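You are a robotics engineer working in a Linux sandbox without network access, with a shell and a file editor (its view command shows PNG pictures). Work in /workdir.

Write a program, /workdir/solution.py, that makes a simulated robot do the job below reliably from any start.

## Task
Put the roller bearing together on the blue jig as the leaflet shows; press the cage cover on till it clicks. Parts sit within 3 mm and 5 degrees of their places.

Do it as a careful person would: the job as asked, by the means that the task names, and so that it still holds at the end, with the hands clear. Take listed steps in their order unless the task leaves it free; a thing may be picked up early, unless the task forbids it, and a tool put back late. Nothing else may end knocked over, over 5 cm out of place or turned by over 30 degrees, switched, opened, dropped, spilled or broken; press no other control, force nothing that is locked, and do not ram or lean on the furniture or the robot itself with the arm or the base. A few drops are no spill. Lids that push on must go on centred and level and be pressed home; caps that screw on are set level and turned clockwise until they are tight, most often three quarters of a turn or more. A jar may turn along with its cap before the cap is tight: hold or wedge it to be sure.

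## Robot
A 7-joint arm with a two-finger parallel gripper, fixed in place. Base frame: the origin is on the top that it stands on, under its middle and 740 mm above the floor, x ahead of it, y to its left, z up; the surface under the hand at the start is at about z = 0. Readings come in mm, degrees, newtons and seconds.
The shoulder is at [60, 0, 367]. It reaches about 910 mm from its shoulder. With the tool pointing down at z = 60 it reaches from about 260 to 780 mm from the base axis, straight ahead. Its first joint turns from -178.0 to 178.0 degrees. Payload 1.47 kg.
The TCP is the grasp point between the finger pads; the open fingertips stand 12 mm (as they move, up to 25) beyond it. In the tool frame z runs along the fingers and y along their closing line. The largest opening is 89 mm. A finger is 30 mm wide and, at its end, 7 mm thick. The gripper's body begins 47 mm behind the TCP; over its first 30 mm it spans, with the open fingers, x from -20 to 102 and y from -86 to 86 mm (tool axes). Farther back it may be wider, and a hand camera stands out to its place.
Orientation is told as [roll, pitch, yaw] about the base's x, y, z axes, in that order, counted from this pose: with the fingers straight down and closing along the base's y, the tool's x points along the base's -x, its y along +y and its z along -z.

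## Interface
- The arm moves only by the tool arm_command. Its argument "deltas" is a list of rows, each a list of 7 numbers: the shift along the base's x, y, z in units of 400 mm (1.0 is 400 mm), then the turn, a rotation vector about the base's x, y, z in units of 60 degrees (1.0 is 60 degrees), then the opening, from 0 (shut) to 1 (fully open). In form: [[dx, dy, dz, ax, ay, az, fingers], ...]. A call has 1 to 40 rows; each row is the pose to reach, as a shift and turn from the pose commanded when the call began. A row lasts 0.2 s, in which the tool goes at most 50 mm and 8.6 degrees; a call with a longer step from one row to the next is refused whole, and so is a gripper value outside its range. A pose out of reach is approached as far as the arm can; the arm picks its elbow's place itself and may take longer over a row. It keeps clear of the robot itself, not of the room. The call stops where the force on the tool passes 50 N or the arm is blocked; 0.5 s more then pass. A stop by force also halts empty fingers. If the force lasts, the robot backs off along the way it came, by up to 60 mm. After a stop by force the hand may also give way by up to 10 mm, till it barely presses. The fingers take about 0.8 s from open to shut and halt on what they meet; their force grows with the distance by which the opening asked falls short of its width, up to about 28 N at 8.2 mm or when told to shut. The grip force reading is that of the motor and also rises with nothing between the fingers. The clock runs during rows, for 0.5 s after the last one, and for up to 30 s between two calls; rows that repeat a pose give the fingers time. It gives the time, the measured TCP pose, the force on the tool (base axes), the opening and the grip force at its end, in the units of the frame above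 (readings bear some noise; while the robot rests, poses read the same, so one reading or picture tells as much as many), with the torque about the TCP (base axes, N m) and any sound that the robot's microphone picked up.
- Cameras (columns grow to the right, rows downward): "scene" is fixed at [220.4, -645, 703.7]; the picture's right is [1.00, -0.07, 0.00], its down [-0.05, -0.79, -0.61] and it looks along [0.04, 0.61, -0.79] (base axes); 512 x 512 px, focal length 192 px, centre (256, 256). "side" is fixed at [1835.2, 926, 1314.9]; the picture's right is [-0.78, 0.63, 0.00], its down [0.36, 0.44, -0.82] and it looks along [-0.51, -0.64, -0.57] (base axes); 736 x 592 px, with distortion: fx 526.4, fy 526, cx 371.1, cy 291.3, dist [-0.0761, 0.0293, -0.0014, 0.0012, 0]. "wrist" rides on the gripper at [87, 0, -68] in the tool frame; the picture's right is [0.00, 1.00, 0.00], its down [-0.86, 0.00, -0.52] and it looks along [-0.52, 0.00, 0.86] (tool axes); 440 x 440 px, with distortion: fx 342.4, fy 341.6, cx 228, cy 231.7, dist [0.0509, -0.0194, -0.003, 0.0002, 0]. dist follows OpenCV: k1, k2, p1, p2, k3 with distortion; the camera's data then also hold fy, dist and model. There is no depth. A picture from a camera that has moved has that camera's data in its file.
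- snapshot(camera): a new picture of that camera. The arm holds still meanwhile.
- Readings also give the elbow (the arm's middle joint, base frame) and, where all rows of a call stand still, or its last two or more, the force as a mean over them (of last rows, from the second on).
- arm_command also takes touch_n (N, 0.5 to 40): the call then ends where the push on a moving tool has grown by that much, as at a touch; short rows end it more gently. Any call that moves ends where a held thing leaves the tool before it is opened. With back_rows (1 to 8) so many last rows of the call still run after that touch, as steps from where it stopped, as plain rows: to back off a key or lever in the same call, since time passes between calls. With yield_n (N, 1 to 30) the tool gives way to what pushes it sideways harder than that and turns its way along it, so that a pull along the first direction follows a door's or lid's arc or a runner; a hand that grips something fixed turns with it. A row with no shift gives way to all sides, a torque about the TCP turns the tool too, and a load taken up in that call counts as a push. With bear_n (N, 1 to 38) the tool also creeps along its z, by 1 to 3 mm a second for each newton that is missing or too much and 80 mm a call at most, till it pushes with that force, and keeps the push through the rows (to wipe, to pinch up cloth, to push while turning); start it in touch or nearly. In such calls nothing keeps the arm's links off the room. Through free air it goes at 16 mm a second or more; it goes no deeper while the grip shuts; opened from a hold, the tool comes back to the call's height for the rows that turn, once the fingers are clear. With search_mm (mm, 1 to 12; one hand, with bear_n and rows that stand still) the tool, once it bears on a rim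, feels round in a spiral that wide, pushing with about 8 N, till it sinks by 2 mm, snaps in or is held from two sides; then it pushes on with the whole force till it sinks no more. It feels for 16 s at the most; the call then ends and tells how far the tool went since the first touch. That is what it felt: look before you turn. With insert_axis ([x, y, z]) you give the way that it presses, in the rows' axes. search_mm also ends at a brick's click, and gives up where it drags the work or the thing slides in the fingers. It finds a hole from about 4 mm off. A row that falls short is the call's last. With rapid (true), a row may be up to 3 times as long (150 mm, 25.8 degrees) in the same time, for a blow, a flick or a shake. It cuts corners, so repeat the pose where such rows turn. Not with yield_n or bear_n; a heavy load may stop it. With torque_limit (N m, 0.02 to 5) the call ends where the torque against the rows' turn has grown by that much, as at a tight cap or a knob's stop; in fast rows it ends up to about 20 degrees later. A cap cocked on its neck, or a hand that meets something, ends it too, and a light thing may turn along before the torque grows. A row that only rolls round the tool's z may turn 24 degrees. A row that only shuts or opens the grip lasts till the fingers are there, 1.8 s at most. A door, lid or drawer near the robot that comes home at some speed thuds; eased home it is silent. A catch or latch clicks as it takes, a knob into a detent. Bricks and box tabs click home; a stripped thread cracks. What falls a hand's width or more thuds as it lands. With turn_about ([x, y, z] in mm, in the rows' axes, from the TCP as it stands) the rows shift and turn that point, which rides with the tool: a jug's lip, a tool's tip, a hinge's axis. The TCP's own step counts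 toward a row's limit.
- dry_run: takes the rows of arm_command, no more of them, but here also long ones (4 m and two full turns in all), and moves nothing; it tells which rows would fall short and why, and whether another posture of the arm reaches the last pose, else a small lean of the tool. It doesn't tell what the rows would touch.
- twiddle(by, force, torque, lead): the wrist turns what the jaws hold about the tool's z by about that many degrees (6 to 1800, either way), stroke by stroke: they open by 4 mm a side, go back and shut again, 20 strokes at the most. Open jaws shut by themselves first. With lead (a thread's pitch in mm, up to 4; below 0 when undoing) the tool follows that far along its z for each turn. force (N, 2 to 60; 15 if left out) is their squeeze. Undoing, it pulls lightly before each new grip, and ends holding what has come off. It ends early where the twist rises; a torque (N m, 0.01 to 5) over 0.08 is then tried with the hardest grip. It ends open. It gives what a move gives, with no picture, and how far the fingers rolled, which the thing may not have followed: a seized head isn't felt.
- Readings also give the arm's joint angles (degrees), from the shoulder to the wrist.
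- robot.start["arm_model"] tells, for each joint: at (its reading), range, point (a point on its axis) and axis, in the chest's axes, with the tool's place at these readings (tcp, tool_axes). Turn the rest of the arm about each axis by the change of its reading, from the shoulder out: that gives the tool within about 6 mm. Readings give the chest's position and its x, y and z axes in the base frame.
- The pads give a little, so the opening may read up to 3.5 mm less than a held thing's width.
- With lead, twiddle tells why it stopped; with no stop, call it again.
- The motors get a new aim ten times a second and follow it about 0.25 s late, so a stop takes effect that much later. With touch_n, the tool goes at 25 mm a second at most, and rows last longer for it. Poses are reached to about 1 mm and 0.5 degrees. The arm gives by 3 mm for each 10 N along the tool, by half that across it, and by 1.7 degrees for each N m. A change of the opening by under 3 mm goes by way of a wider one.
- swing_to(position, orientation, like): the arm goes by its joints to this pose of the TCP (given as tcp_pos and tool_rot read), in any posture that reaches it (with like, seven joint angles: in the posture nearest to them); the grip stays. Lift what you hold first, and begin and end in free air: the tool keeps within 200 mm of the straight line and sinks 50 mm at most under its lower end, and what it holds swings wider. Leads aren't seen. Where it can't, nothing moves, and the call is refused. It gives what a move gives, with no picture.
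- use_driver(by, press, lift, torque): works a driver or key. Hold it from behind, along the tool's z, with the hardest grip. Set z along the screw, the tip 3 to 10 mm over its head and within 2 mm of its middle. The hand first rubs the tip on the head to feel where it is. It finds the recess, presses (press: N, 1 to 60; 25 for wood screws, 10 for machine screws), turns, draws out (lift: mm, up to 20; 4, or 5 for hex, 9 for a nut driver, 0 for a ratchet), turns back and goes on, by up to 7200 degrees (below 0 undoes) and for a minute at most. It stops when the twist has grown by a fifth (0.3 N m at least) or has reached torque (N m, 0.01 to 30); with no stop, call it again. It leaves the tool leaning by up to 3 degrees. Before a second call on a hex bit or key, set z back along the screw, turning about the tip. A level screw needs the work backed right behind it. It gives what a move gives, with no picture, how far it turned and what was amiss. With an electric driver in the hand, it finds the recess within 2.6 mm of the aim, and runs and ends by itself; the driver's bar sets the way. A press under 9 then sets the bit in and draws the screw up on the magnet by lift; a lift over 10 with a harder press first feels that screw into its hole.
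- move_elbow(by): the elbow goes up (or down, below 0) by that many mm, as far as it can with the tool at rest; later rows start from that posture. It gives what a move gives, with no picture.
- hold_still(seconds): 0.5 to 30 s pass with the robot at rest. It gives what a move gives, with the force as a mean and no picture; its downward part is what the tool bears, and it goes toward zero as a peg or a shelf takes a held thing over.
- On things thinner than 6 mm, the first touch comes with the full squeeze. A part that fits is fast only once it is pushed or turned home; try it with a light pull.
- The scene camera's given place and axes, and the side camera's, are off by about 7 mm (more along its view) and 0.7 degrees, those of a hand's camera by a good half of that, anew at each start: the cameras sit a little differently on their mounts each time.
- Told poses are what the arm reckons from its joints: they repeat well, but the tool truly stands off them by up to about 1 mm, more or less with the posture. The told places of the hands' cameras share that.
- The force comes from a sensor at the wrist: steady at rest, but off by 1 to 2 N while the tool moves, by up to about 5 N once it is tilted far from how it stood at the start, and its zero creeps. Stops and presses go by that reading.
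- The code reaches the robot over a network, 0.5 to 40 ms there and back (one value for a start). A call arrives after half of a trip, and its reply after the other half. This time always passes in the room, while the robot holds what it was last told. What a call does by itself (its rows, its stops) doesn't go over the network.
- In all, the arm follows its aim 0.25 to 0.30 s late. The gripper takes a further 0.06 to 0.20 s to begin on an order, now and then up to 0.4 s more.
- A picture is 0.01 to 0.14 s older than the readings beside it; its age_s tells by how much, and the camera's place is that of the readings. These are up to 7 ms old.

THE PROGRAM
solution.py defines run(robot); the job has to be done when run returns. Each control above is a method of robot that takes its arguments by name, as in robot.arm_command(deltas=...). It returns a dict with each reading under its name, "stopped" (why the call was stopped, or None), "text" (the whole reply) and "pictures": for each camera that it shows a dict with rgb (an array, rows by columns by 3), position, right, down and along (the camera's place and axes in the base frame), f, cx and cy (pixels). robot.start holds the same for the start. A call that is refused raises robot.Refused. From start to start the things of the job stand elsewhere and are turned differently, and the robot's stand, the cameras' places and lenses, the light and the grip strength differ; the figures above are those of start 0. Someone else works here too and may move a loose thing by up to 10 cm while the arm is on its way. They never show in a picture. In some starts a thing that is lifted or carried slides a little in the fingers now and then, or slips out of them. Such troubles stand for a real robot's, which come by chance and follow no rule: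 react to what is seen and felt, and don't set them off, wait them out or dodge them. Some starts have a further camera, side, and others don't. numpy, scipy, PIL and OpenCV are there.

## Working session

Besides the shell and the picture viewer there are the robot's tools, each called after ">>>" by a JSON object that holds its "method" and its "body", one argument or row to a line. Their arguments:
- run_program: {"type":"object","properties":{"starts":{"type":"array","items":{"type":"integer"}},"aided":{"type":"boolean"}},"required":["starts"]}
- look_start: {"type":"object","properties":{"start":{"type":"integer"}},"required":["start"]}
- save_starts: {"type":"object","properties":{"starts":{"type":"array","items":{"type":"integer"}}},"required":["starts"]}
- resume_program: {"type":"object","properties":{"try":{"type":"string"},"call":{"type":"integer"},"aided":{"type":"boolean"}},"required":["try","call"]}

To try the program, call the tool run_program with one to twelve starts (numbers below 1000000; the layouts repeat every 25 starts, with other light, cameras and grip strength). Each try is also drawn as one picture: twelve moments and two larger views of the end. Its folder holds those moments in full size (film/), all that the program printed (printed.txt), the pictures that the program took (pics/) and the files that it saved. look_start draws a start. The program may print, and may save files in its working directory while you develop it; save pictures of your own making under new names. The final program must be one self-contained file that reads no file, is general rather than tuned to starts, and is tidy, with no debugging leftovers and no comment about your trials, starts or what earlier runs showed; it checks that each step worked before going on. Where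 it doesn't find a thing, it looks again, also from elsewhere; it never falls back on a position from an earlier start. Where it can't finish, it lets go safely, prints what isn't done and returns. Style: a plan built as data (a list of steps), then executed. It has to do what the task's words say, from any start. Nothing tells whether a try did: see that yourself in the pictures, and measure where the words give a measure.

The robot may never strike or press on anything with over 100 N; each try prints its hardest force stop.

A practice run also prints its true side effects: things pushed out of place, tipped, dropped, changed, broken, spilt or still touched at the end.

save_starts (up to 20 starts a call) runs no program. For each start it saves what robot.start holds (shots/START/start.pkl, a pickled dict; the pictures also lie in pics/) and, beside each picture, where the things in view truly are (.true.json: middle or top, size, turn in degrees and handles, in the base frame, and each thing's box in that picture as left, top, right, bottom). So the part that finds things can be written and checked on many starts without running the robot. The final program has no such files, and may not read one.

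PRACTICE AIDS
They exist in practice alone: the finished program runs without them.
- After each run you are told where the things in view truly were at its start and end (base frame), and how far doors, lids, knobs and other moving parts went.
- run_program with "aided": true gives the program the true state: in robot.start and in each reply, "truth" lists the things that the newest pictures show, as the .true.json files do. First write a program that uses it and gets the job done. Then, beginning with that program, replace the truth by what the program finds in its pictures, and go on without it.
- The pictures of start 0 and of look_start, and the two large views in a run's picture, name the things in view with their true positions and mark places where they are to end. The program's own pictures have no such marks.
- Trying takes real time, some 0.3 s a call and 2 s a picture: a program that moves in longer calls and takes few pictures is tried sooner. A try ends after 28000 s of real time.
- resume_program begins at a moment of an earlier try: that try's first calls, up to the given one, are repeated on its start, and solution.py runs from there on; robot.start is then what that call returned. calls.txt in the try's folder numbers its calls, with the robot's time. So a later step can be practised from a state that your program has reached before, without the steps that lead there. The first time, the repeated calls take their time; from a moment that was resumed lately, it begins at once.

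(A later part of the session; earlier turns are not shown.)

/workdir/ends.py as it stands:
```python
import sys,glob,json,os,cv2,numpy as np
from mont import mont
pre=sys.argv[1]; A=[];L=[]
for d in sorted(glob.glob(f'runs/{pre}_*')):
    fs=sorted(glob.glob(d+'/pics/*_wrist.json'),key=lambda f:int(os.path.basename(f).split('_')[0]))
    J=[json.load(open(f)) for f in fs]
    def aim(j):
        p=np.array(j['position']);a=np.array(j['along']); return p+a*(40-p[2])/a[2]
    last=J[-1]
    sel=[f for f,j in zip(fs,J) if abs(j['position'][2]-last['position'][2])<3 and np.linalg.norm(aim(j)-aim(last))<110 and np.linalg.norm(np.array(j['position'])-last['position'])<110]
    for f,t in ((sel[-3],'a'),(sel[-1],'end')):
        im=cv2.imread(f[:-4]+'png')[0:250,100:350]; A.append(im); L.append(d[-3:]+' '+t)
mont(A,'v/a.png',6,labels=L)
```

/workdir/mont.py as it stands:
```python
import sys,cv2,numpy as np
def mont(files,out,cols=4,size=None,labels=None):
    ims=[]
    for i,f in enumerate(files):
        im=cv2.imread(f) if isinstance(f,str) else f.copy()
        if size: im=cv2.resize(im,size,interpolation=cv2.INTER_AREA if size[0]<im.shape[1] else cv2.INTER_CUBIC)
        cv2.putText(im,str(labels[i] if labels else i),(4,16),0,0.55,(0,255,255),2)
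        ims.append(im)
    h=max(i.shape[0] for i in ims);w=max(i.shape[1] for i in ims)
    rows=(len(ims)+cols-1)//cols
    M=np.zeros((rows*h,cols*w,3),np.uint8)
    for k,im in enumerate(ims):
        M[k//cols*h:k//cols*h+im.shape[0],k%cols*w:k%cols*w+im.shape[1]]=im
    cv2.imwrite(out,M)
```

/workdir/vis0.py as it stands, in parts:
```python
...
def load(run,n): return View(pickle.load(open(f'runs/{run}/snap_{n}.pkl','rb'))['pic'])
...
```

>>> {"method": "run_program", "body": {
  "starts": [612,613,614,615,616,617,618,619,620,621,622,623],
  "aided": false
}}

```text
start 612: the program ran to its end; ended at 556 s after 473 calls; force stops 0; side effects: none; picture: runs/052_start612/film.png
truly, at the start (base frame, mm): flat steel ring middle [258.0, -541.0, 21.0], turned -100.0 degrees; pronged cage middle [378.0, -231.0, 11.0], turned 99.0 degrees; ribbed inner ring middle [76.0, -318.0, 11.0], turned 176.0 degrees; large outer ring middle [414.0, -717.0, 14.0], turned -171.0 degrees; bearing roller middle [149.0, -291.0, 9.0], turned 160.0 degrees; bearing roller middle [336.0, -136.0, 9.0], turned -40.0 degrees; bearing roller middle [414.0, -134.0, 9.0], turned 155.0 degrees; bearing roller middle [396.0, -376.0, 9.0], turned -70.0 degrees; cage cover middle [238.0, -654.0, 20.0], turned -100.0 degrees; leaflet middle [579.0, -290.0, 133.0], turned -97.0 degrees; shallow tray middle [234.0, -112.0, 6.0], turned -97.0 degrees; ring rest middle [247.0, -605.0, 9.0], turned -100.0 degrees
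truly, at the end (base frame, mm): flat steel ring middle [260.0, -350.0, 25.0], turned -55.0 degrees; pronged cage middle [260.0, -350.0, 33.0], turned 135.0 degrees; ribbed inner ring middle [260.0, -350.0, 38.0], turned -139.0 degrees; large outer ring middle [260.0, -349.0, 36.0], turned -141.0 degrees; bearing roller middle [260.0, -387.0, 36.0], turned 163.0 degrees; bearing roller middle [286.0, -376.0, 36.0], turned -159.0 degrees; bearing roller middle [234.0, -376.0, 36.0], turned 13.0 degrees; bearing roller middle [297.0, -350.0, 36.0], turned -100.0 degrees; cage cover middle [260.0, -350.0, 47.0], turned -63.0 degrees; shallow tray middle [234.0, -112.0, 6.0], turned -97.0 degrees; ring rest middle [247.0, -605.0, 9.0], turned -100.0 degrees; leaflet middle [579.0, -290.0, 133.0], turned -97.0 degrees
The bearing is assembled.

start 613: the program ran to its end; ended at 507 s after 418 calls; force stops 0; side effects: none; picture: runs/052_start613/film.png
truly, at the start (base frame, mm): flat steel ring middle [640.0, 110.0, 21.0], turned 61.0 degrees; pronged cage middle [243.0, 116.0, 11.0], turned 3.0 degrees; ribbed inner ring middle [434.0, 311.0, 11.0], turned -99.0 degrees; large outer ring middle [589.0, 445.0, 14.0], turned 171.0 degrees; bearing roller middle [526.0, -28.0, 9.0], turned 3.0 degrees; bearing roller middle [400.0, -9.0, 13.0], turned -128.0 degrees; bearing roller middle [376.0, 200.0, 9.0], turned -129.0 degrees; bearing roller middle [496.0, 261.0, 9.0], turned 144.0 degrees; bearing roller middle [553.0, 49.0, 9.0], turned -86.0 degrees; bearing roller middle [371.0, 129.0, 9.0], turned -129.0 degrees; cage cover middle [695.0, 211.0, 20.0], turned 61.0 degrees; leaflet middle [273.0, 401.0, 133.0], turned 46.0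 degrees; shallow tray middle [341.0, -23.0, 6.0], turned 45.0 degrees; ring rest middle [671.0, 167.0, 9.0], turned 61.0 degrees
truly, at the end (base frame, mm): flat steel ring middle [488.0, 149.0, 25.0], turned 61.0 degrees; pronged cage middle [489.0, 149.0, 33.0], turned -45.0 degrees; ribbed inner ring middle [488.0, 149.0, 38.0], turned -145.0 degrees; large outer ring middle [489.0, 150.0, 36.0], turned 140.0 degrees; bearing roller middle [514.0, 123.0, 36.0], turned -83.0 degrees; bearing roller middle [489.0, 186.0, 36.0], turned 71.0 degrees; cage cover middle [489.0, 149.0, 47.0], turned 24.0 degrees; shallow tray middle [341.0, -23.0, 6.0], turned 45.0 degrees; ring rest middle [671.0, 167.0, 9.0], turned 61.0 degrees; leaflet middle [273.0, 401.0, 133.0], turned 46.0 degrees
The bearing is assembled.

start 614: the program ran to its end; ended at 544 s after 462 calls; force stops 0; side effects: none; picture: runs/052_start614/film.png
truly, at the start (base frame, mm): flat steel ring middle [444.0, -325.0, 21.0], turned -21.0 degrees; pronged cage middle [414.0, 62.0, 11.0], turned -34.0 degrees; ribbed inner ring middle [623.0, -174.0, 11.0], turned 50.0 degrees; large outer ring middle [724.0, -273.0, 14.0], turned 143.0 degrees; bearing roller middle [508.0, -32.0, 9.0], turned 171.0 degrees; bearing roller middle [249.0, -249.0, 9.0], turned -76.0 degrees; bearing roller middle [563.0, 10.0, 9.0], turned -75.0 degrees; cage cover middle [551.0, -365.0, 20.0], turned -21.0 degrees; ring rest middle [505.0, -347.0, 9.0], turned -21.0 degrees; shallow tray middle [274.0, -1.0, 6.0], turned -53.0 degrees
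truly, at the end (base frame, mm): flat steel ring middle [432.0, -134.0, 25.0], turned 9.0 degrees; pronged cage middle [432.0, -135.0, 33.0], turned 0.0 degrees; ribbed inner ring middle [432.0, -135.0, 38.0], turned 65.0 degrees; large outer ring middle [433.0, -135.0, 36.0], turned 143.0 degrees; bearing roller middle [458.0, -108.0, 36.0], turned 78.0 degrees; bearing roller middle [432.0, -172.0, 36.0], turned 55.0 degrees; bearing roller middle [458.0, -161.0, 36.0], turned -172.0 degrees; bearing roller middle [469.0, -135.0, 36.0], turned -106.0 degrees; cage cover middle [432.0, -135.0, 47.0], turned -13.0 degrees; shallow tray middle [274.0, -1.0, 6.0], turned -53.0 degrees; ring rest middle [505.0, -347.0, 9.0], turned -21.0 degrees; leaflet middle [673.0, 104.0, 133.0], turned -46.0 degrees
set the cage round it: the part slipped out of the fingers
The bearing is assembled.

start 615: the program ran to its end; ended at 593 s after 485 calls; force stops 0; side effects: none; picture: runs/052_start615/film.png
truly, at the start (base frame, mm): flat steel ring middle [672.0, 173.0, 21.0], turned 10.0 degrees; pronged cage middle [294.0, 106.0, 11.0], turned 42.0 degrees; ribbed inner ring middle [410.0, 187.0, 11.0], turned -67.0 degrees; large outer ring middle [676.0, 477.0, 14.0], turned 59.0 degrees; bearing roller middle [573.0, -98.0, 9.0], turned -147.0 degrees; bearing roller middle [604.0, -14.0, 9.0], turned -64.0 degrees; bearing roller middle [594.0, 39.0, 9.0], turned -167.0 degrees; bearing roller middle [376.0, 77.0, 9.0], turned 51.0 degrees; bearing roller middle [481.0, -97.0, 9.0], turned 4.0 degrees; cage cover middle [786.0, 192.0, 20.0], turned 10.0 degrees; shallow tray middle [376.0, -58.0, 6.0], turned 45.0 degrees; leaflet middle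 [325.0, 397.0, 133.0], turned 44.0 degrees
truly, at the end (base frame, mm): flat steel ring middle [524.0, 113.0, 25.0], turned -5.0 degrees; pronged cage middle [524.0, 113.0, 33.0], turned 0.0 degrees; ribbed inner ring middle [524.0, 113.0, 38.0], turned -67.0 degrees; large outer ring middle [523.0, 112.0, 36.0], turned 55.0 degrees; bearing roller middle [498.0, 139.0, 36.0], turned 72.0 degrees; bearing roller middle [524.0, 76.0, 36.0], turned -63.0 degrees; bearing roller middle [498.0, 87.0, 36.0], turned 13.0 degrees; bearing roller middle [487.0, 113.0, 36.0], turned 105.0 degrees; cage cover middle [524.0, 113.0, 47.0], turned 17.0 degrees; shallow tray middle [376.0, -58.0, 6.0], turned 45.0 degrees; leaflet middle [325.0, 397.0, 133.0], turned 44.0 degrees; ring rest middle [736.0, 184.0, 9.0], turned 10.0 degrees
lower the outer ring over the rollers: the part slipped out of the fingers
The bearing is assembled.

start 616: the program ran to its end; ended at 581 s after 485 calls; force stops 0; side effects: none; picture: runs/052_start616/film.png
truly, at the start (base frame, mm): flat steel ring middle [173.0, 333.0, 21.0], turned -78.0 degrees; pronged cage middle [342.0, 698.0, 11.0], turned 152.0 degrees; ribbed inner ring middle [312.0, 313.0, 11.0], turned -94.0 degrees; large outer ring middle [428.0, 159.0, 14.0], turned 101.0 degrees; bearing roller middle [170.0, 653.0, 13.0], turned 100.0 degrees; bearing roller middle [107.0, 690.0, 9.0], turned -73.0 degrees; bearing roller middle [322.0, 511.0, 9.0], turned -69.0 degrees; bearing roller middle [89.0, 490.0, 9.0], turned -81.0 degrees; bearing roller middle [213.0, 740.0, 13.0], turned 94.0 degrees; bearing roller middle [31.0, 719.0, 9.0], turned 50.0 degrees; bearing roller middle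 [100.0, 450.0, 9.0], turned 170.0 degrees; bearing roller middle [360.0, 449.0, 9.0], turned 43.0 degrees; cage cover middle [196.0, 221.0, 20.0], turned -78.0 degrees; ring rest middle [186.0, 270.0, 9.0], turned -78.0 degrees
truly, at the end (base frame, mm): flat steel ring middle [210.0, 500.0, 25.0], turned -78.0 degrees; pronged cage middle [210.0, 501.0, 33.0], turned -180.0 degrees; ribbed inner ring middle [210.0, 501.0, 38.0], turned -49.0 degrees; large outer ring middle [211.0, 500.0, 36.0], turned 161.0 degrees; bearing roller middle [210.0, 538.0, 36.0], turned 10.0 degrees; bearing roller middle [184.0, 474.0, 36.0], turned -29.0 degrees; bearing roller middle [184.0, 527.0, 36.0], turned -38.0 degrees; bearing roller middle [236.0, 475.0, 36.0], turned -124.0 degrees; bearing roller middle [247.0, 501.0, 36.0], turned 105.0 degrees; bearing roller middle [210.0, 463.0, 36.0], turned -40.0 degrees; bearing roller middle [173.0, 501.0, 36.0], turned 172.0 degrees; bearing roller middle [236.0, 527.0, 36.0], turned 119.0 degrees; cage cover middle [210.0, 501.0, 47.0], turned -71.0 degrees; ring rest middle [186.0, 270.0, 9.0], turned -78.0 degrees; shallow tray middle [201.0, 722.0, 6.0], turned -89.0 degrees; leaflet middle [548.0, 561.0, 133.0], turned -88.0 degrees
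The bearing is assembled.

start 617: the program ran to its end; ended at 545 s after 448 calls; force stops 0; side effects: none; picture: runs/052_start617/film.png
truly, at the start (base frame, mm): flat steel ring middle [709.0, 256.0, 21.0], turned 12.0 degrees; pronged cage middle [239.0, 2.0, 11.0], turned 150.0 degrees; ribbed inner ring middle [717.0, 61.0, 11.0], turned 159.0 degrees; large outer ring middle [641.0, 472.0, 14.0], turned -50.0 degrees; bearing roller middle [402.0, -66.0, 13.0], turned 141.0 degrees; bearing roller middle [449.0, -9.0, 13.0], turned -78.0 degrees; bearing roller middle [484.0, -51.0, 13.0], turned -10.0 degrees; cage cover middle [822.0, 279.0, 20.0], turned 12.0 degrees; shallow tray middle [451.0, -47.0, 6.0], turned 37.0 degrees
truly, at the end (base frame, mm): flat steel ring middle [559.0, 149.0, 25.0], turned -3.0 degrees; pronged cage middle [559.0, 149.0, 33.0], turned 135.0 degrees; ribbed inner ring middle [559.0, 149.0, 38.0], turned 159.0 degrees; large outer ring middle [560.0, 148.0, 36.0], turned -170.0 degrees; bearing roller middle [522.0, 149.0, 36.0], turned -31.0 degrees; cage cover middle [559.0, 149.0, 47.0], turned 33.0 degrees; shallow tray middle [451.0, -47.0, 6.0], turned 37.0 degrees; leaflet middle [285.0, 353.0, 133.0], turned 45.0 degrees; ring rest middle [773.0, 269.0, 9.0], turned 12.0 degrees
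The bearing is assembled.

start 618: the program ran to its end; ended at 553 s after 461 calls; force stops 0; side effects: none; picture: runs/052_start618/film.png
truly, at the start (base frame, mm): flat steel ring middle [315.0, -23.0, 21.0], turned -143.0 degrees; pronged cage middle [672.0, 102.0, 11.0], turned 62.0 degrees; ribbed inner ring middle [515.0, -46.0, 11.0], turned 19.0 degrees; large outer ring middle [342.0, -333.0, 14.0], turned -19.0 degrees; bearing roller middle [630.0, 459.0, 9.0], turned -107.0 degrees; bearing roller middle [600.0, 32.0, 9.0], turned -127.0 degrees; bearing roller middle [733.0, 196.0, 9.0], turned 117.0 degrees; bearing roller middle [408.0, 182.0, 9.0], turned 98.0 degrees; bearing roller middle [547.0, 460.0, 9.0], turned 156.0 degrees; bearing roller middle [739.0, 348.0, 9.0], turned -108.0 degrees; bearing roller middle [548.0, 21.0, 9.0], turned 35.0 degrees; bearing roller middle [324.0, 185.0, 9.0], turned 169.0 degrees; cage cover middle [223.0, -92.0, 20.0], turned -143.0 degrees; shallow tray middle [578.0, 235.0, 6.0], turned -135.0 degrees
truly, at the end (base frame, mm): flat steel ring middle [431.0, 64.0, 25.0], turned -144.0 degrees; pronged cage middle [431.0, 64.0, 33.0], turned 46.0 degrees; ribbed inner ring middle [431.0, 64.0, 38.0], turned 18.0 degrees; large outer ring middle [431.0, 64.0, 36.0], turned 24.0 degrees; bearing roller middle [405.0, 90.0, 36.0], turned -105.0 degrees; bearing roller middle [430.0, 101.0, 36.0], turned 103.0 degrees; bearing roller middle [458.0, 38.0, 36.0], turned 173.0 degrees; bearing roller middle [394.0, 63.0, 36.0], turned -158.0 degrees; bearing roller middle [457.0, 91.0, 36.0], turned -167.0 degrees; bearing roller middle [468.0, 64.0, 36.0], turned -129.0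 degrees; cage cover middle [431.0, 64.0, 47.0], turned -105.0 degrees; ring rest middle [263.0, -62.0, 9.0], turned -143.0 degrees; shallow tray middle [578.0, 235.0, 6.0], turned -135.0 degrees; leaflet middle [673.0, -158.0, 133.0], turned -133.0 degrees
press the cage cover on: the fingers didn't close on the cage cover
The bearing is assembled.

start 619: the program ran to its end; ended at 632 s after 534 calls; force stops 0; side effects: none; picture: runs/052_start619/film.png
truly, at the start (base frame, mm): flat steel ring middle [681.0, 304.0, 21.0], turned 43.0 degrees; pronged cage middle [401.0, 272.0, 11.0], turned -56.0 degrees; ribbed inner ring middle [569.0, 30.0, 11.0], turned -55.0 degrees; large outer ring middle [569.0, 384.0, 14.0], turned 38.0 degrees; bearing roller middle [313.0, 227.0, 9.0], turned -74.0 degrees; bearing roller middle [276.0, -24.0, 13.0], turned -125.0 degrees; bearing roller middle [316.0, 150.0, 9.0], turned 11.0 degrees; bearing roller middle [306.0, -61.0, 13.0], turned -137.0 degrees; bearing roller middle [313.0, -165.0, 9.0], turned 15.0 degrees; bearing roller middle [384.0, 12.0, 13.0], turned 48.0 degrees; bearing roller middle [588.0, -109.0, 9.0], turned 73.0 degrees; bearing roller middle [695.0, 167.0, 9.0], turned 143.0 degrees; cage cover middle [765.0, 383.0, 20.0], turned 43.0 degrees; shallow tray middle [353.0, 24.0, 6.0], turned 54.0 degrees
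truly, at the end (base frame, mm): flat steel ring middle [524.0, 184.0, 25.0], turned 23.0 degrees; pronged cage middle [524.0, 185.0, 33.0], turned -91.0 degrees; ribbed inner ring middle [523.0, 184.0, 38.0], turned -56.0 degrees; large outer ring middle [523.0, 185.0, 36.0], turned -8.0 degrees; bearing roller middle [497.0, 158.0, 36.0], turned -166.0 degrees; bearing roller middle [549.0, 158.0, 36.0], turned -76.0 degrees; bearing roller middle [487.0, 185.0, 36.0], turned 81.0 degrees; bearing roller middle [550.0, 210.0, 36.0], turned -168.0 degrees; bearing roller middle [561.0, 184.0, 36.0], turned 134.0 degrees; bearing roller middle [523.0, 147.0, 36.0], turned 3.0 degrees; bearing roller middle [524.0, 222.0, 36.0], turned 87.0 degrees; bearing roller middle [498.0, 211.0, 36.0], turned 172.0 degrees; cage cover middle [524.0, 185.0, 47.0], turned 57.0 degrees; shallow tray middle [353.0, 24.0, 6.0], turned 54.0 degrees; leaflet middle [262.0, 407.0, 133.0], turned 44.0 degrees; ring rest middle [729.0, 348.0, 9.0], turned 43.0 degrees
lay the flat steel ring over the post: the part slipped out of the fingers
lay the flat steel ring over the post: the part slipped out of the fingers
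stand roller 1 in a pocket: the part slipped out of the fingers
press the cage cover on: the part slipped out of the fingers
press the cage cover on: the part slipped out of the fingers
The bearing is assembled.

start 620: the program ran to its end; ended at 540 s after 454 calls; force stops 0; side effects: none; picture: runs/052_start620/film.png
truly, at the start (base frame, mm): flat steel ring middle [322.0, -101.0, 21.0], turned -120.0 degrees; pronged cage middle [643.0, 66.0, 11.0], turned -135.0 degrees; ribbed inner ring middle [577.0, -31.0, 11.0], turned -112.0 degrees; large outer ring middle [360.0, -337.0, 14.0], turned 139.0 degrees; bearing roller middle [615.0, 201.0, 13.0], turned 34.0 degrees; bearing roller middle [738.0, 263.0, 9.0], turned -93.0 degrees; bearing roller middle [776.0, 120.0, 9.0], turned -88.0 degrees; bearing roller middle [514.0, 356.0, 9.0], turned 47.0 degrees; bearing roller middle [679.0, 156.0, 9.0], turned 86.0 degrees; bearing roller middle [545.0, 318.0, 9.0], turned 142.0 degrees; bearing roller middle [380.0, -27.0, 9.0], turned -124.0 degrees; bearing roller middle [398.0, 195.0, 9.0], turned 124.0 degrees; cage cover middle [265.0, -201.0, 20.0], turned -120.0 degrees; shallow tray middle [581.0, 217.0, 6.0], turned -132.0 degrees; ring rest middle [290.0, -157.0, 9.0], turned -120.0 degrees
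truly, at the end (base frame, mm): flat steel ring middle [432.0, 64.0, 25.0], turned -86.0 degrees; pronged cage middle [432.0, 63.0, 33.0], turned -135.0 degrees; ribbed inner ring middle [432.0, 63.0, 38.0], turned -126.0 degrees; large outer ring middle [432.0, 64.0, 36.0], turned -162.0 degrees; bearing roller middle [458.0, 89.0, 36.0], turned -40.0 degrees; bearing roller middle [459.0, 37.0, 36.0], turned -79.0 degrees; bearing roller middle [433.0, 26.0, 36.0], turned -73.0 degrees; bearing roller middle [395.0, 63.0, 36.0], turned 93.0 degrees; bearing roller middle [432.0, 100.0, 36.0], turned 75.0 degrees; bearing roller middle [406.0, 89.0, 36.0], turned 158.0 degrees; bearing roller middle [470.0, 63.0, 36.0], turned -79.0 degrees; bearing roller middle [406.0, 37.0, 36.0], turned 34.0 degrees; cage cover middle [432.0, 63.0, 47.0], turned 23.0 degrees; shallow tray middle [581.0, 217.0, 6.0], turned -132.0 degrees; ring rest middle [290.0, -157.0, 9.0], turned -120.0 degrees; leaflet middle [665.0, -175.0, 133.0], turned -134.0 degrees
The bearing is assembled.

start 621: the program ran to its end; ended at 573 s after 478 calls; force stops 0; side effects: none; picture: runs/052_start621/film.png
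truly, at the start (base frame, mm): flat steel ring middle [588.0, -280.0, 21.0], turned -15.0 degrees; pronged cage middle [188.0, -23.0, 11.0], turned 59.0 degrees; ribbed inner ring middle [506.0, -100.0, 11.0], turned 7.0 degrees; large outer ring middle [773.0, -134.0, 14.0], turned 4.0 degrees; bearing roller middle [409.0, -116.0, 9.0], turned -23.0 degrees; bearing roller middle [462.0, -385.0, 9.0], turned 32.0 degrees; bearing roller middle [306.0, -400.0, 9.0], turned -71.0 degrees; bearing roller middle [208.0, -281.0, 13.0], turned -3.0 degrees; bearing roller middle [264.0, -457.0, 9.0], turned -170.0 degrees; bearing roller middle [394.0, -65.0, 9.0], turned -73.0 degrees; bearing roller middle [204.0, -456.0, 9.0], turned 85.0 degrees; bearing roller middle [314.0, -98.0, 9.0], turned -75.0 degrees; cage cover middle [699.0, -310.0, 20.0], turned -15.0 degrees; leaflet middle [518.0, 89.0, 133.0], turned 2.0 degrees
truly, at the end (base frame, mm): flat steel ring middle [450.0, -240.0, 25.0], turned -45.0 degrees; pronged cage middle [450.0, -240.0, 33.0], turned 90.0 degrees; ribbed inner ring middle [450.0, -241.0, 38.0], turned -23.0 degrees; large outer ring middle [451.0, -241.0, 36.0], turned -83.0 degrees; bearing roller middle [424.0, -214.0, 36.0], turned 37.0 degrees; bearing roller middle [450.0, -278.0, 36.0], turned -10.0 degrees; bearing roller middle [450.0, -204.0, 36.0], turned -12.0 degrees; bearing roller middle [423.0, -267.0, 36.0], turned 116.0 degrees; bearing roller middle [476.0, -215.0, 36.0], turned -102.0 degrees; cage cover middle [450.0, -240.0, 47.0], turned -22.0 degrees; shallow tray middle [225.0, -256.0, 6.0], turned 0.0 degrees; leaflet middle [518.0, 89.0, 133.0], turned 2.0 degrees; ring rest middle [651.0, -297.0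, 9.0], turned -15.0 degrees
The bearing is assembled.

start 622: the program ran to its end; ended at 515 s after 425 calls; force stops 0; side effects: none; picture: runs/052_start622/film.png
truly, at the start (base frame, mm): flat steel ring middle [663.0, 204.0, 21.0], turned 16.0 degrees; pronged cage middle [422.0, 187.0, 11.0], turned 110.0 degrees; ribbed inner ring middle [560.0, 311.0, 11.0], turned -176.0 degrees; large outer ring middle [642.0, 478.0, 14.0], turned -50.0 degrees; bearing roller middle [334.0, 220.0, 9.0], turned -137.0 degrees; bearing roller middle [278.0, -134.0, 9.0], turned 112.0 degrees; bearing roller middle [641.0, -87.0, 9.0], turned -174.0 degrees; bearing roller middle [311.0, 22.0, 9.0], turned 124.0 degrees; bearing roller middle [325.0, 69.0, 9.0], turned 107.0 degrees; bearing roller middle [451.0, -47.0, 13.0], turned 132.0 degrees; bearing roller middle [392.0, 64.0, 9.0], turned 107.0 degrees; bearing roller middle [409.0, -4.0, 13.0], turned 148.0 degrees; cage cover middle [774.0, 236.0, 20.0], turned 16.0 degrees; leaflet middle [291.0, 346.0, 133.0], turned 45.0 degrees; ring rest middle [725.0, 222.0, 9.0], turned 16.0 degrees; shallow tray middle [411.0, -54.0, 6.0], turned 45.0 degrees
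truly, at the end (base frame, mm): flat steel ring middle [523.0, 114.0, 25.0], turned 0.0 degrees; pronged cage middle [524.0, 113.0, 33.0], turned 135.0 degrees; ribbed inner ring middle [524.0, 113.0, 38.0], turned 153.0 degrees; large outer ring middle [525.0, 113.0, 36.0], turned -172.0 degrees; bearing roller middle [498.0, 139.0, 36.0], turned -48.0 degrees; bearing roller middle [498.0, 87.0, 36.0], turned 96.0 degrees; bearing roller middle [561.0, 113.0, 36.0], turned -70.0 degrees; bearing roller middle [524.0, 76.0, 36.0], turned 124.0 degrees; bearing roller middle [487.0, 113.0, 36.0], turned 138.0 degrees; bearing roller middle [550.0, 140.0, 36.0], turned 87.0 degrees; bearing roller middle [550.0, 87.0, 36.0], turned 135.0 degrees; bearing roller middle [524.0, 151.0, 36.0], turned 147.0 degrees; cage cover middle [524.0, 113.0, 47.0], turned 24.0 degrees; shallow tray middle [411.0, -54.0, 6.0], turned 45.0 degrees; leaflet middle [291.0, 346.0, 133.0], turned 45.0 degrees; ring rest middle [725.0, 222.0, 9.0], turned 16.0 degrees
The bearing is assembled.

start 623: the program ran to its end; ended at 671 s after 580 calls; force stops 0; side effects: none; picture: runs/052_start623/film.png
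truly, at the start (base frame, mm): flat steel ring middle [771.0, 74.0, 21.0], turned 52.0 degrees; pronged cage middle [339.0, 49.0, 11.0], turned 127.0 degrees; ribbed inner ring middle [623.0, 272.0, 11.0], turned -67.0 degrees; large outer ring middle [487.0, 205.0, 14.0], turned 36.0 degrees; bearing roller middle [594.0, -67.0, 9.0], turned 74.0 degrees; bearing roller middle [452.0, -37.0, 13.0], turned 64.0 degrees; bearing roller middle [655.0, -28.0, 9.0], turned 84.0 degrees; bearing roller middle [489.0, -219.0, 9.0], turned 59.0 degrees; bearing roller middle [535.0, -16.0, 9.0], turned -95.0 degrees; bearing roller middle [394.0, -248.0, 9.0], turned -22.0 degrees; cage cover middle [842.0, 164.0, 20.0], turned 52.0 degrees; leaflet middle [377.0, 362.0, 133.0], turned 45.0 degrees
truly, at the end (base frame, mm): flat steel ring middle [559.0, 78.0, 25.0], turned 67.0 degrees; pronged cage middle [559.0, 78.0, 33.0], turned 91.0 degrees; ribbed inner ring middle [559.0, 78.0, 38.0], turned -98.0 degrees; large outer ring middle [560.0, 79.0, 36.0], turned 51.0 degrees; bearing roller middle [533.0, 51.0, 36.0], turned -30.0 degrees; bearing roller middle [532.0, 104.0, 36.0], turned 139.0 degrees; bearing roller middle [522.0, 77.0, 36.0], turned -48.0 degrees; cage cover middle [559.0, 78.0, 47.0], turned 73.0 degrees; shallow tray middle [412.0, -93.0, 6.0], turned 45.0 degrees; leaflet middle [377.0, 362.0, 133.0], turned 45.0 degrees; ring rest middle [811.0, 125.0, 9.0], turned 52.0 degrees
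stand roller 5 in a pocket: the part slipped out of the fingers
stand roller 8 in a pocket: the part slipped out of the fingers
stand roller 8 in a pocket: the part slipped out of the fingers
lower the inner ring between the rollers: the part slipped out of the fingers
The bearing is assembled.
```

```bash
cd /workdir && cmp solution.py final_v2.py && echo same && wc -l solution.py && python ends.py 051 && cp v/a.png v/e051.png && python ends.py 052 && cp v/a.png v/e052.png && ls -la v/e05*.png
```

```text
same
1462 solution.py
-rw-r--r-- 1 agent agent 2372776 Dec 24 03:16 v/e051.png
-rw-r--r-- 1 agent agent 2387069 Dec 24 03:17 v/e052.png
```

View /workdir/v/e051.png

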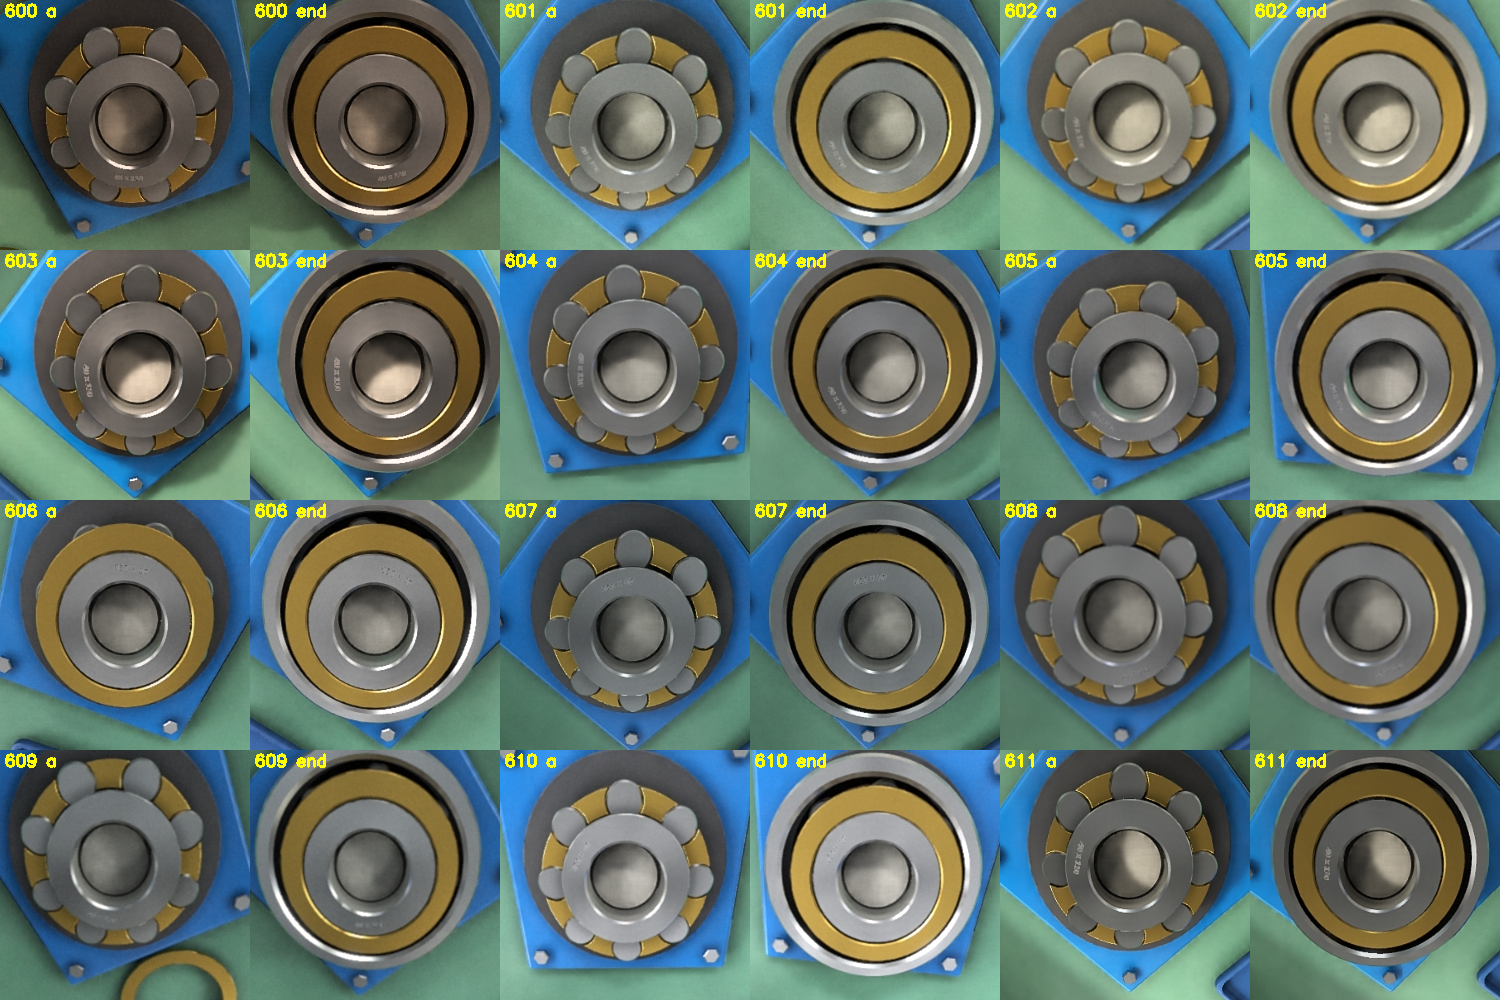

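View /workdir/v/e052.png

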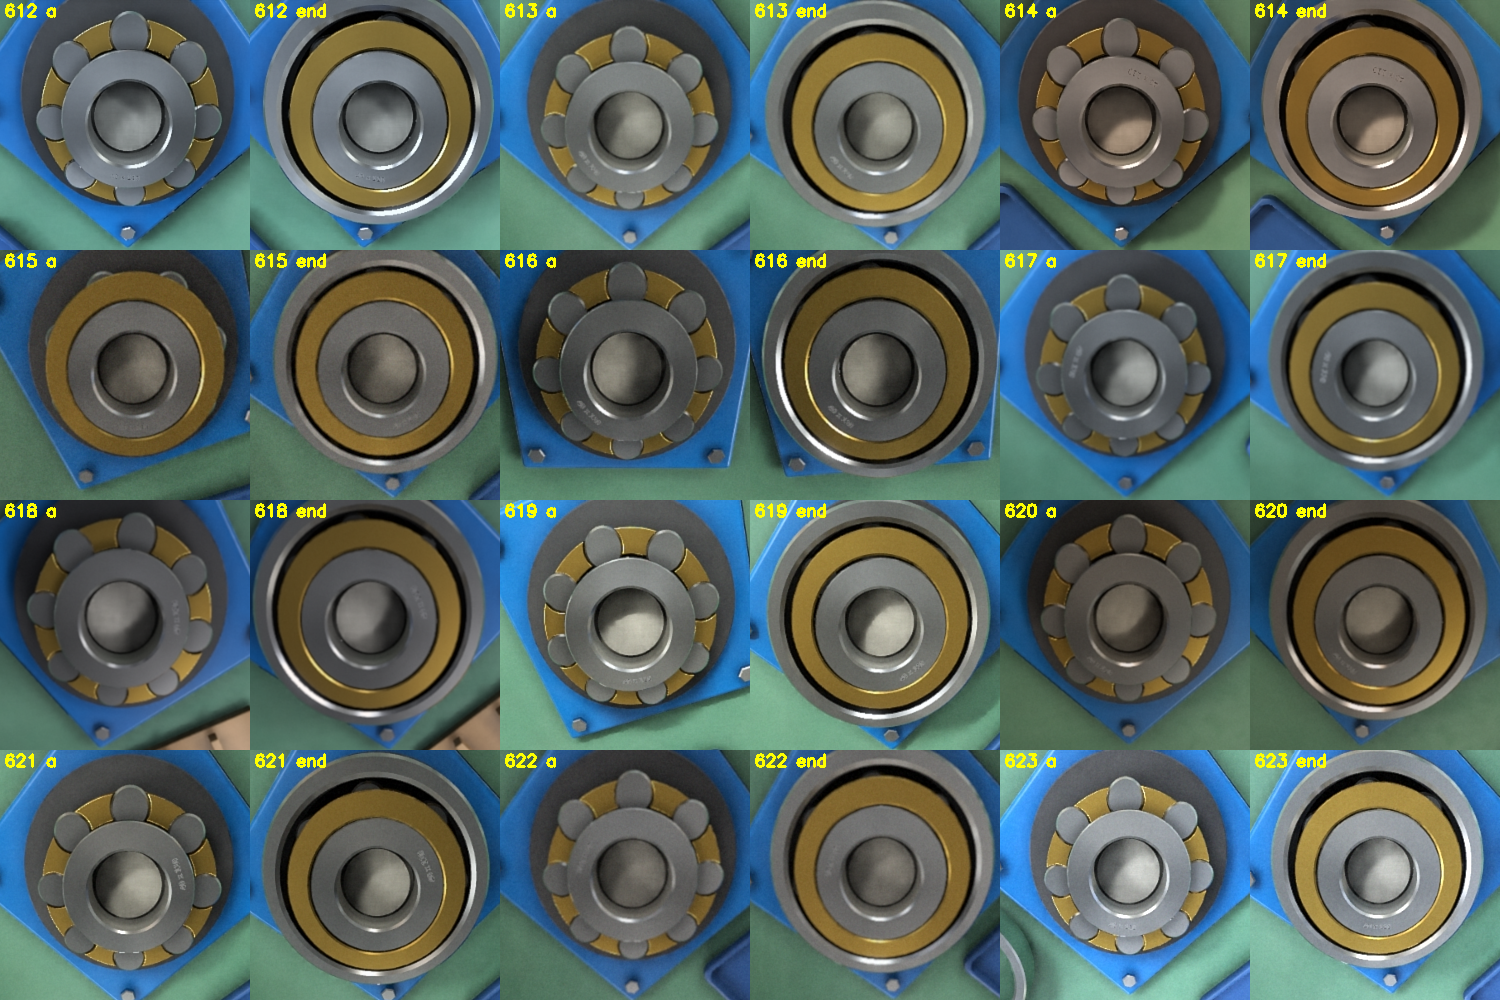

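```bash
cd /workdir && cat ends.py; ls -d */*05[12]* */*/*05[12]* 2>/dev/null | grep -v pics | head -30
```

```text
import sys,glob,json,os,cv2,numpy as np
from mont import mont
pre=sys.argv[1]; A=[];L=[]
for d in sorted(glob.glob(f'runs/{pre}_*')):
    fs=sorted(glob.glob(d+'/pics/*_wrist.json'),key=lambda f:int(os.path.basename(f).split('_')[0]))
    J=[json.load(open(f)) for f in fs]
    def aim(j):
        p=np.array(j['position']);a=np.array(j['along']); return p+a*(40-p[2])/a[2]
    last=J[-1]
    sel=[f for f,j in zip(fs,J) if abs(j['position'][2]-last['position'][2])<3 and np.linalg.norm(aim(j)-aim(last))<110 and np.linalg.norm(np.array(j['position'])-last['position'])<110]
    for f,t in ((sel[-3],'a'),(sel[-1],'end')):
        im=cv2.imread(f[:-4]+'png')[0:250,100:350]; A.append(im); L.append(d[-3:]+' '+t)
mont(A,'v/a.png',6,labels=L)
runs/051_start600
runs/051_start601
runs/051_start602
runs/051_start603
runs/051_start604
runs/051_start605
runs/051_start606
runs/051_start607
runs/051_start608
runs/051_start609
runs/051_start610
runs/051_start611
runs/052_start612
runs/052_start613
runs/052_start614
runs/052_start615
runs/052_start616
runs/052_start617
runs/052_start618
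runs/052_start619
runs/052_start620
runs/052_start621
runs/052_start622
runs/052_start623
v/e051.png
v/e052.png
```

```bash
cd /workdir && cat > ends2.py <<'EOF'
import glob,json,os,cv2,numpy as np
from mont import mont
A=[];L=[]
for d in ('runs/051_start606','runs/052_start615'):
    fs=sorted(glob.glob(d+'/pics/*_wrist.json'),key=lambda f:int(os.path.basename(f).split('_')[0]))
    J=[json.load(open(f)) for f in fs]
    def aim(j):
        p=np.array(j['position']);a=np.array(j['along']); return p+a*(40-p[2])/a[2]
    last=J[-1]
    sel=[f for f,j in zip(fs,J) if abs(j['position'][2]-last['position'][2])<3 and np.linalg.norm(aim(j)-aim(last))<110 and np.linalg.norm(np.array(j['position'])-last['position'])<110]
    for f in sel[-6:]:
        A.append(cv2.imread(f[:-4]+'png')[0:250,100:350]); L.append(d[-3:]+' '+os.path.basename(f)[:3])
mont(A,'v/b.png',6,labels=L)
EOF
python ends2.py; for d in runs/051_* runs/052_*; do echo "$d: $(tail -1 $d/printed.txt)"; done; python -m py_compile solution.py && echo ok
```

```text
runs/051_start600: The bearing is assembled.
runs/051_start601: The bearing is assembled.
runs/051_start602: The bearing is assembled.
runs/051_start603: The bearing is assembled.
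runs/051_start604: The bearing is assembled.
runs/051_start605: The bearing is assembled.
runs/051_start606: The bearing is assembled.
runs/051_start607: The bearing is assembled.
runs/051_start608: The bearing is assembled.
runs/051_start609: The bearing is assembled.
runs/051_start610: The bearing is assembled.
runs/051_start611: The bearing is assembled.
runs/052_start612: The bearing is assembled.
runs/052_start613: The bearing is assembled.
runs/052_start614: The bearing is assembled.
runs/052_start615: The bearing is assembled.
runs/052_start616: The bearing is assembled.
runs/052_start617: The bearing is assembled.
runs/052_start618: The bearing is assembled.
runs/052_start619: The bearing is assembled.
runs/052_start620: The bearing is assembled.
runs/052_start621: The bearing is assembled.
runs/052_start622: The bearing is assembled.
runs/052_start623: The bearing is assembled.
ok
```

View /workdir/v/b.png

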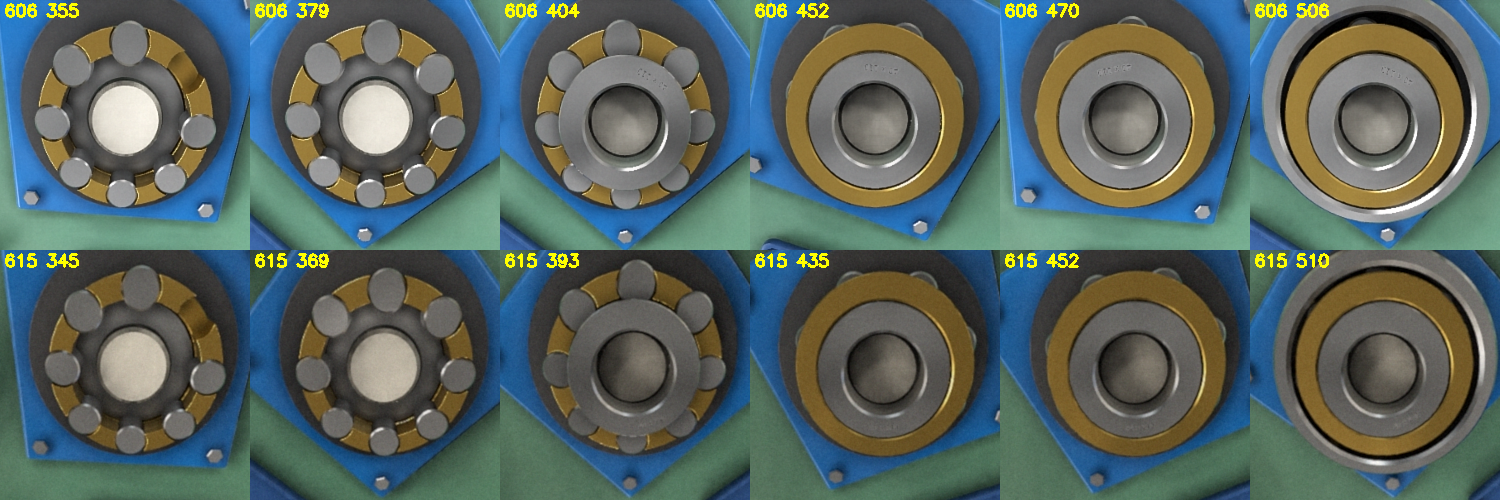

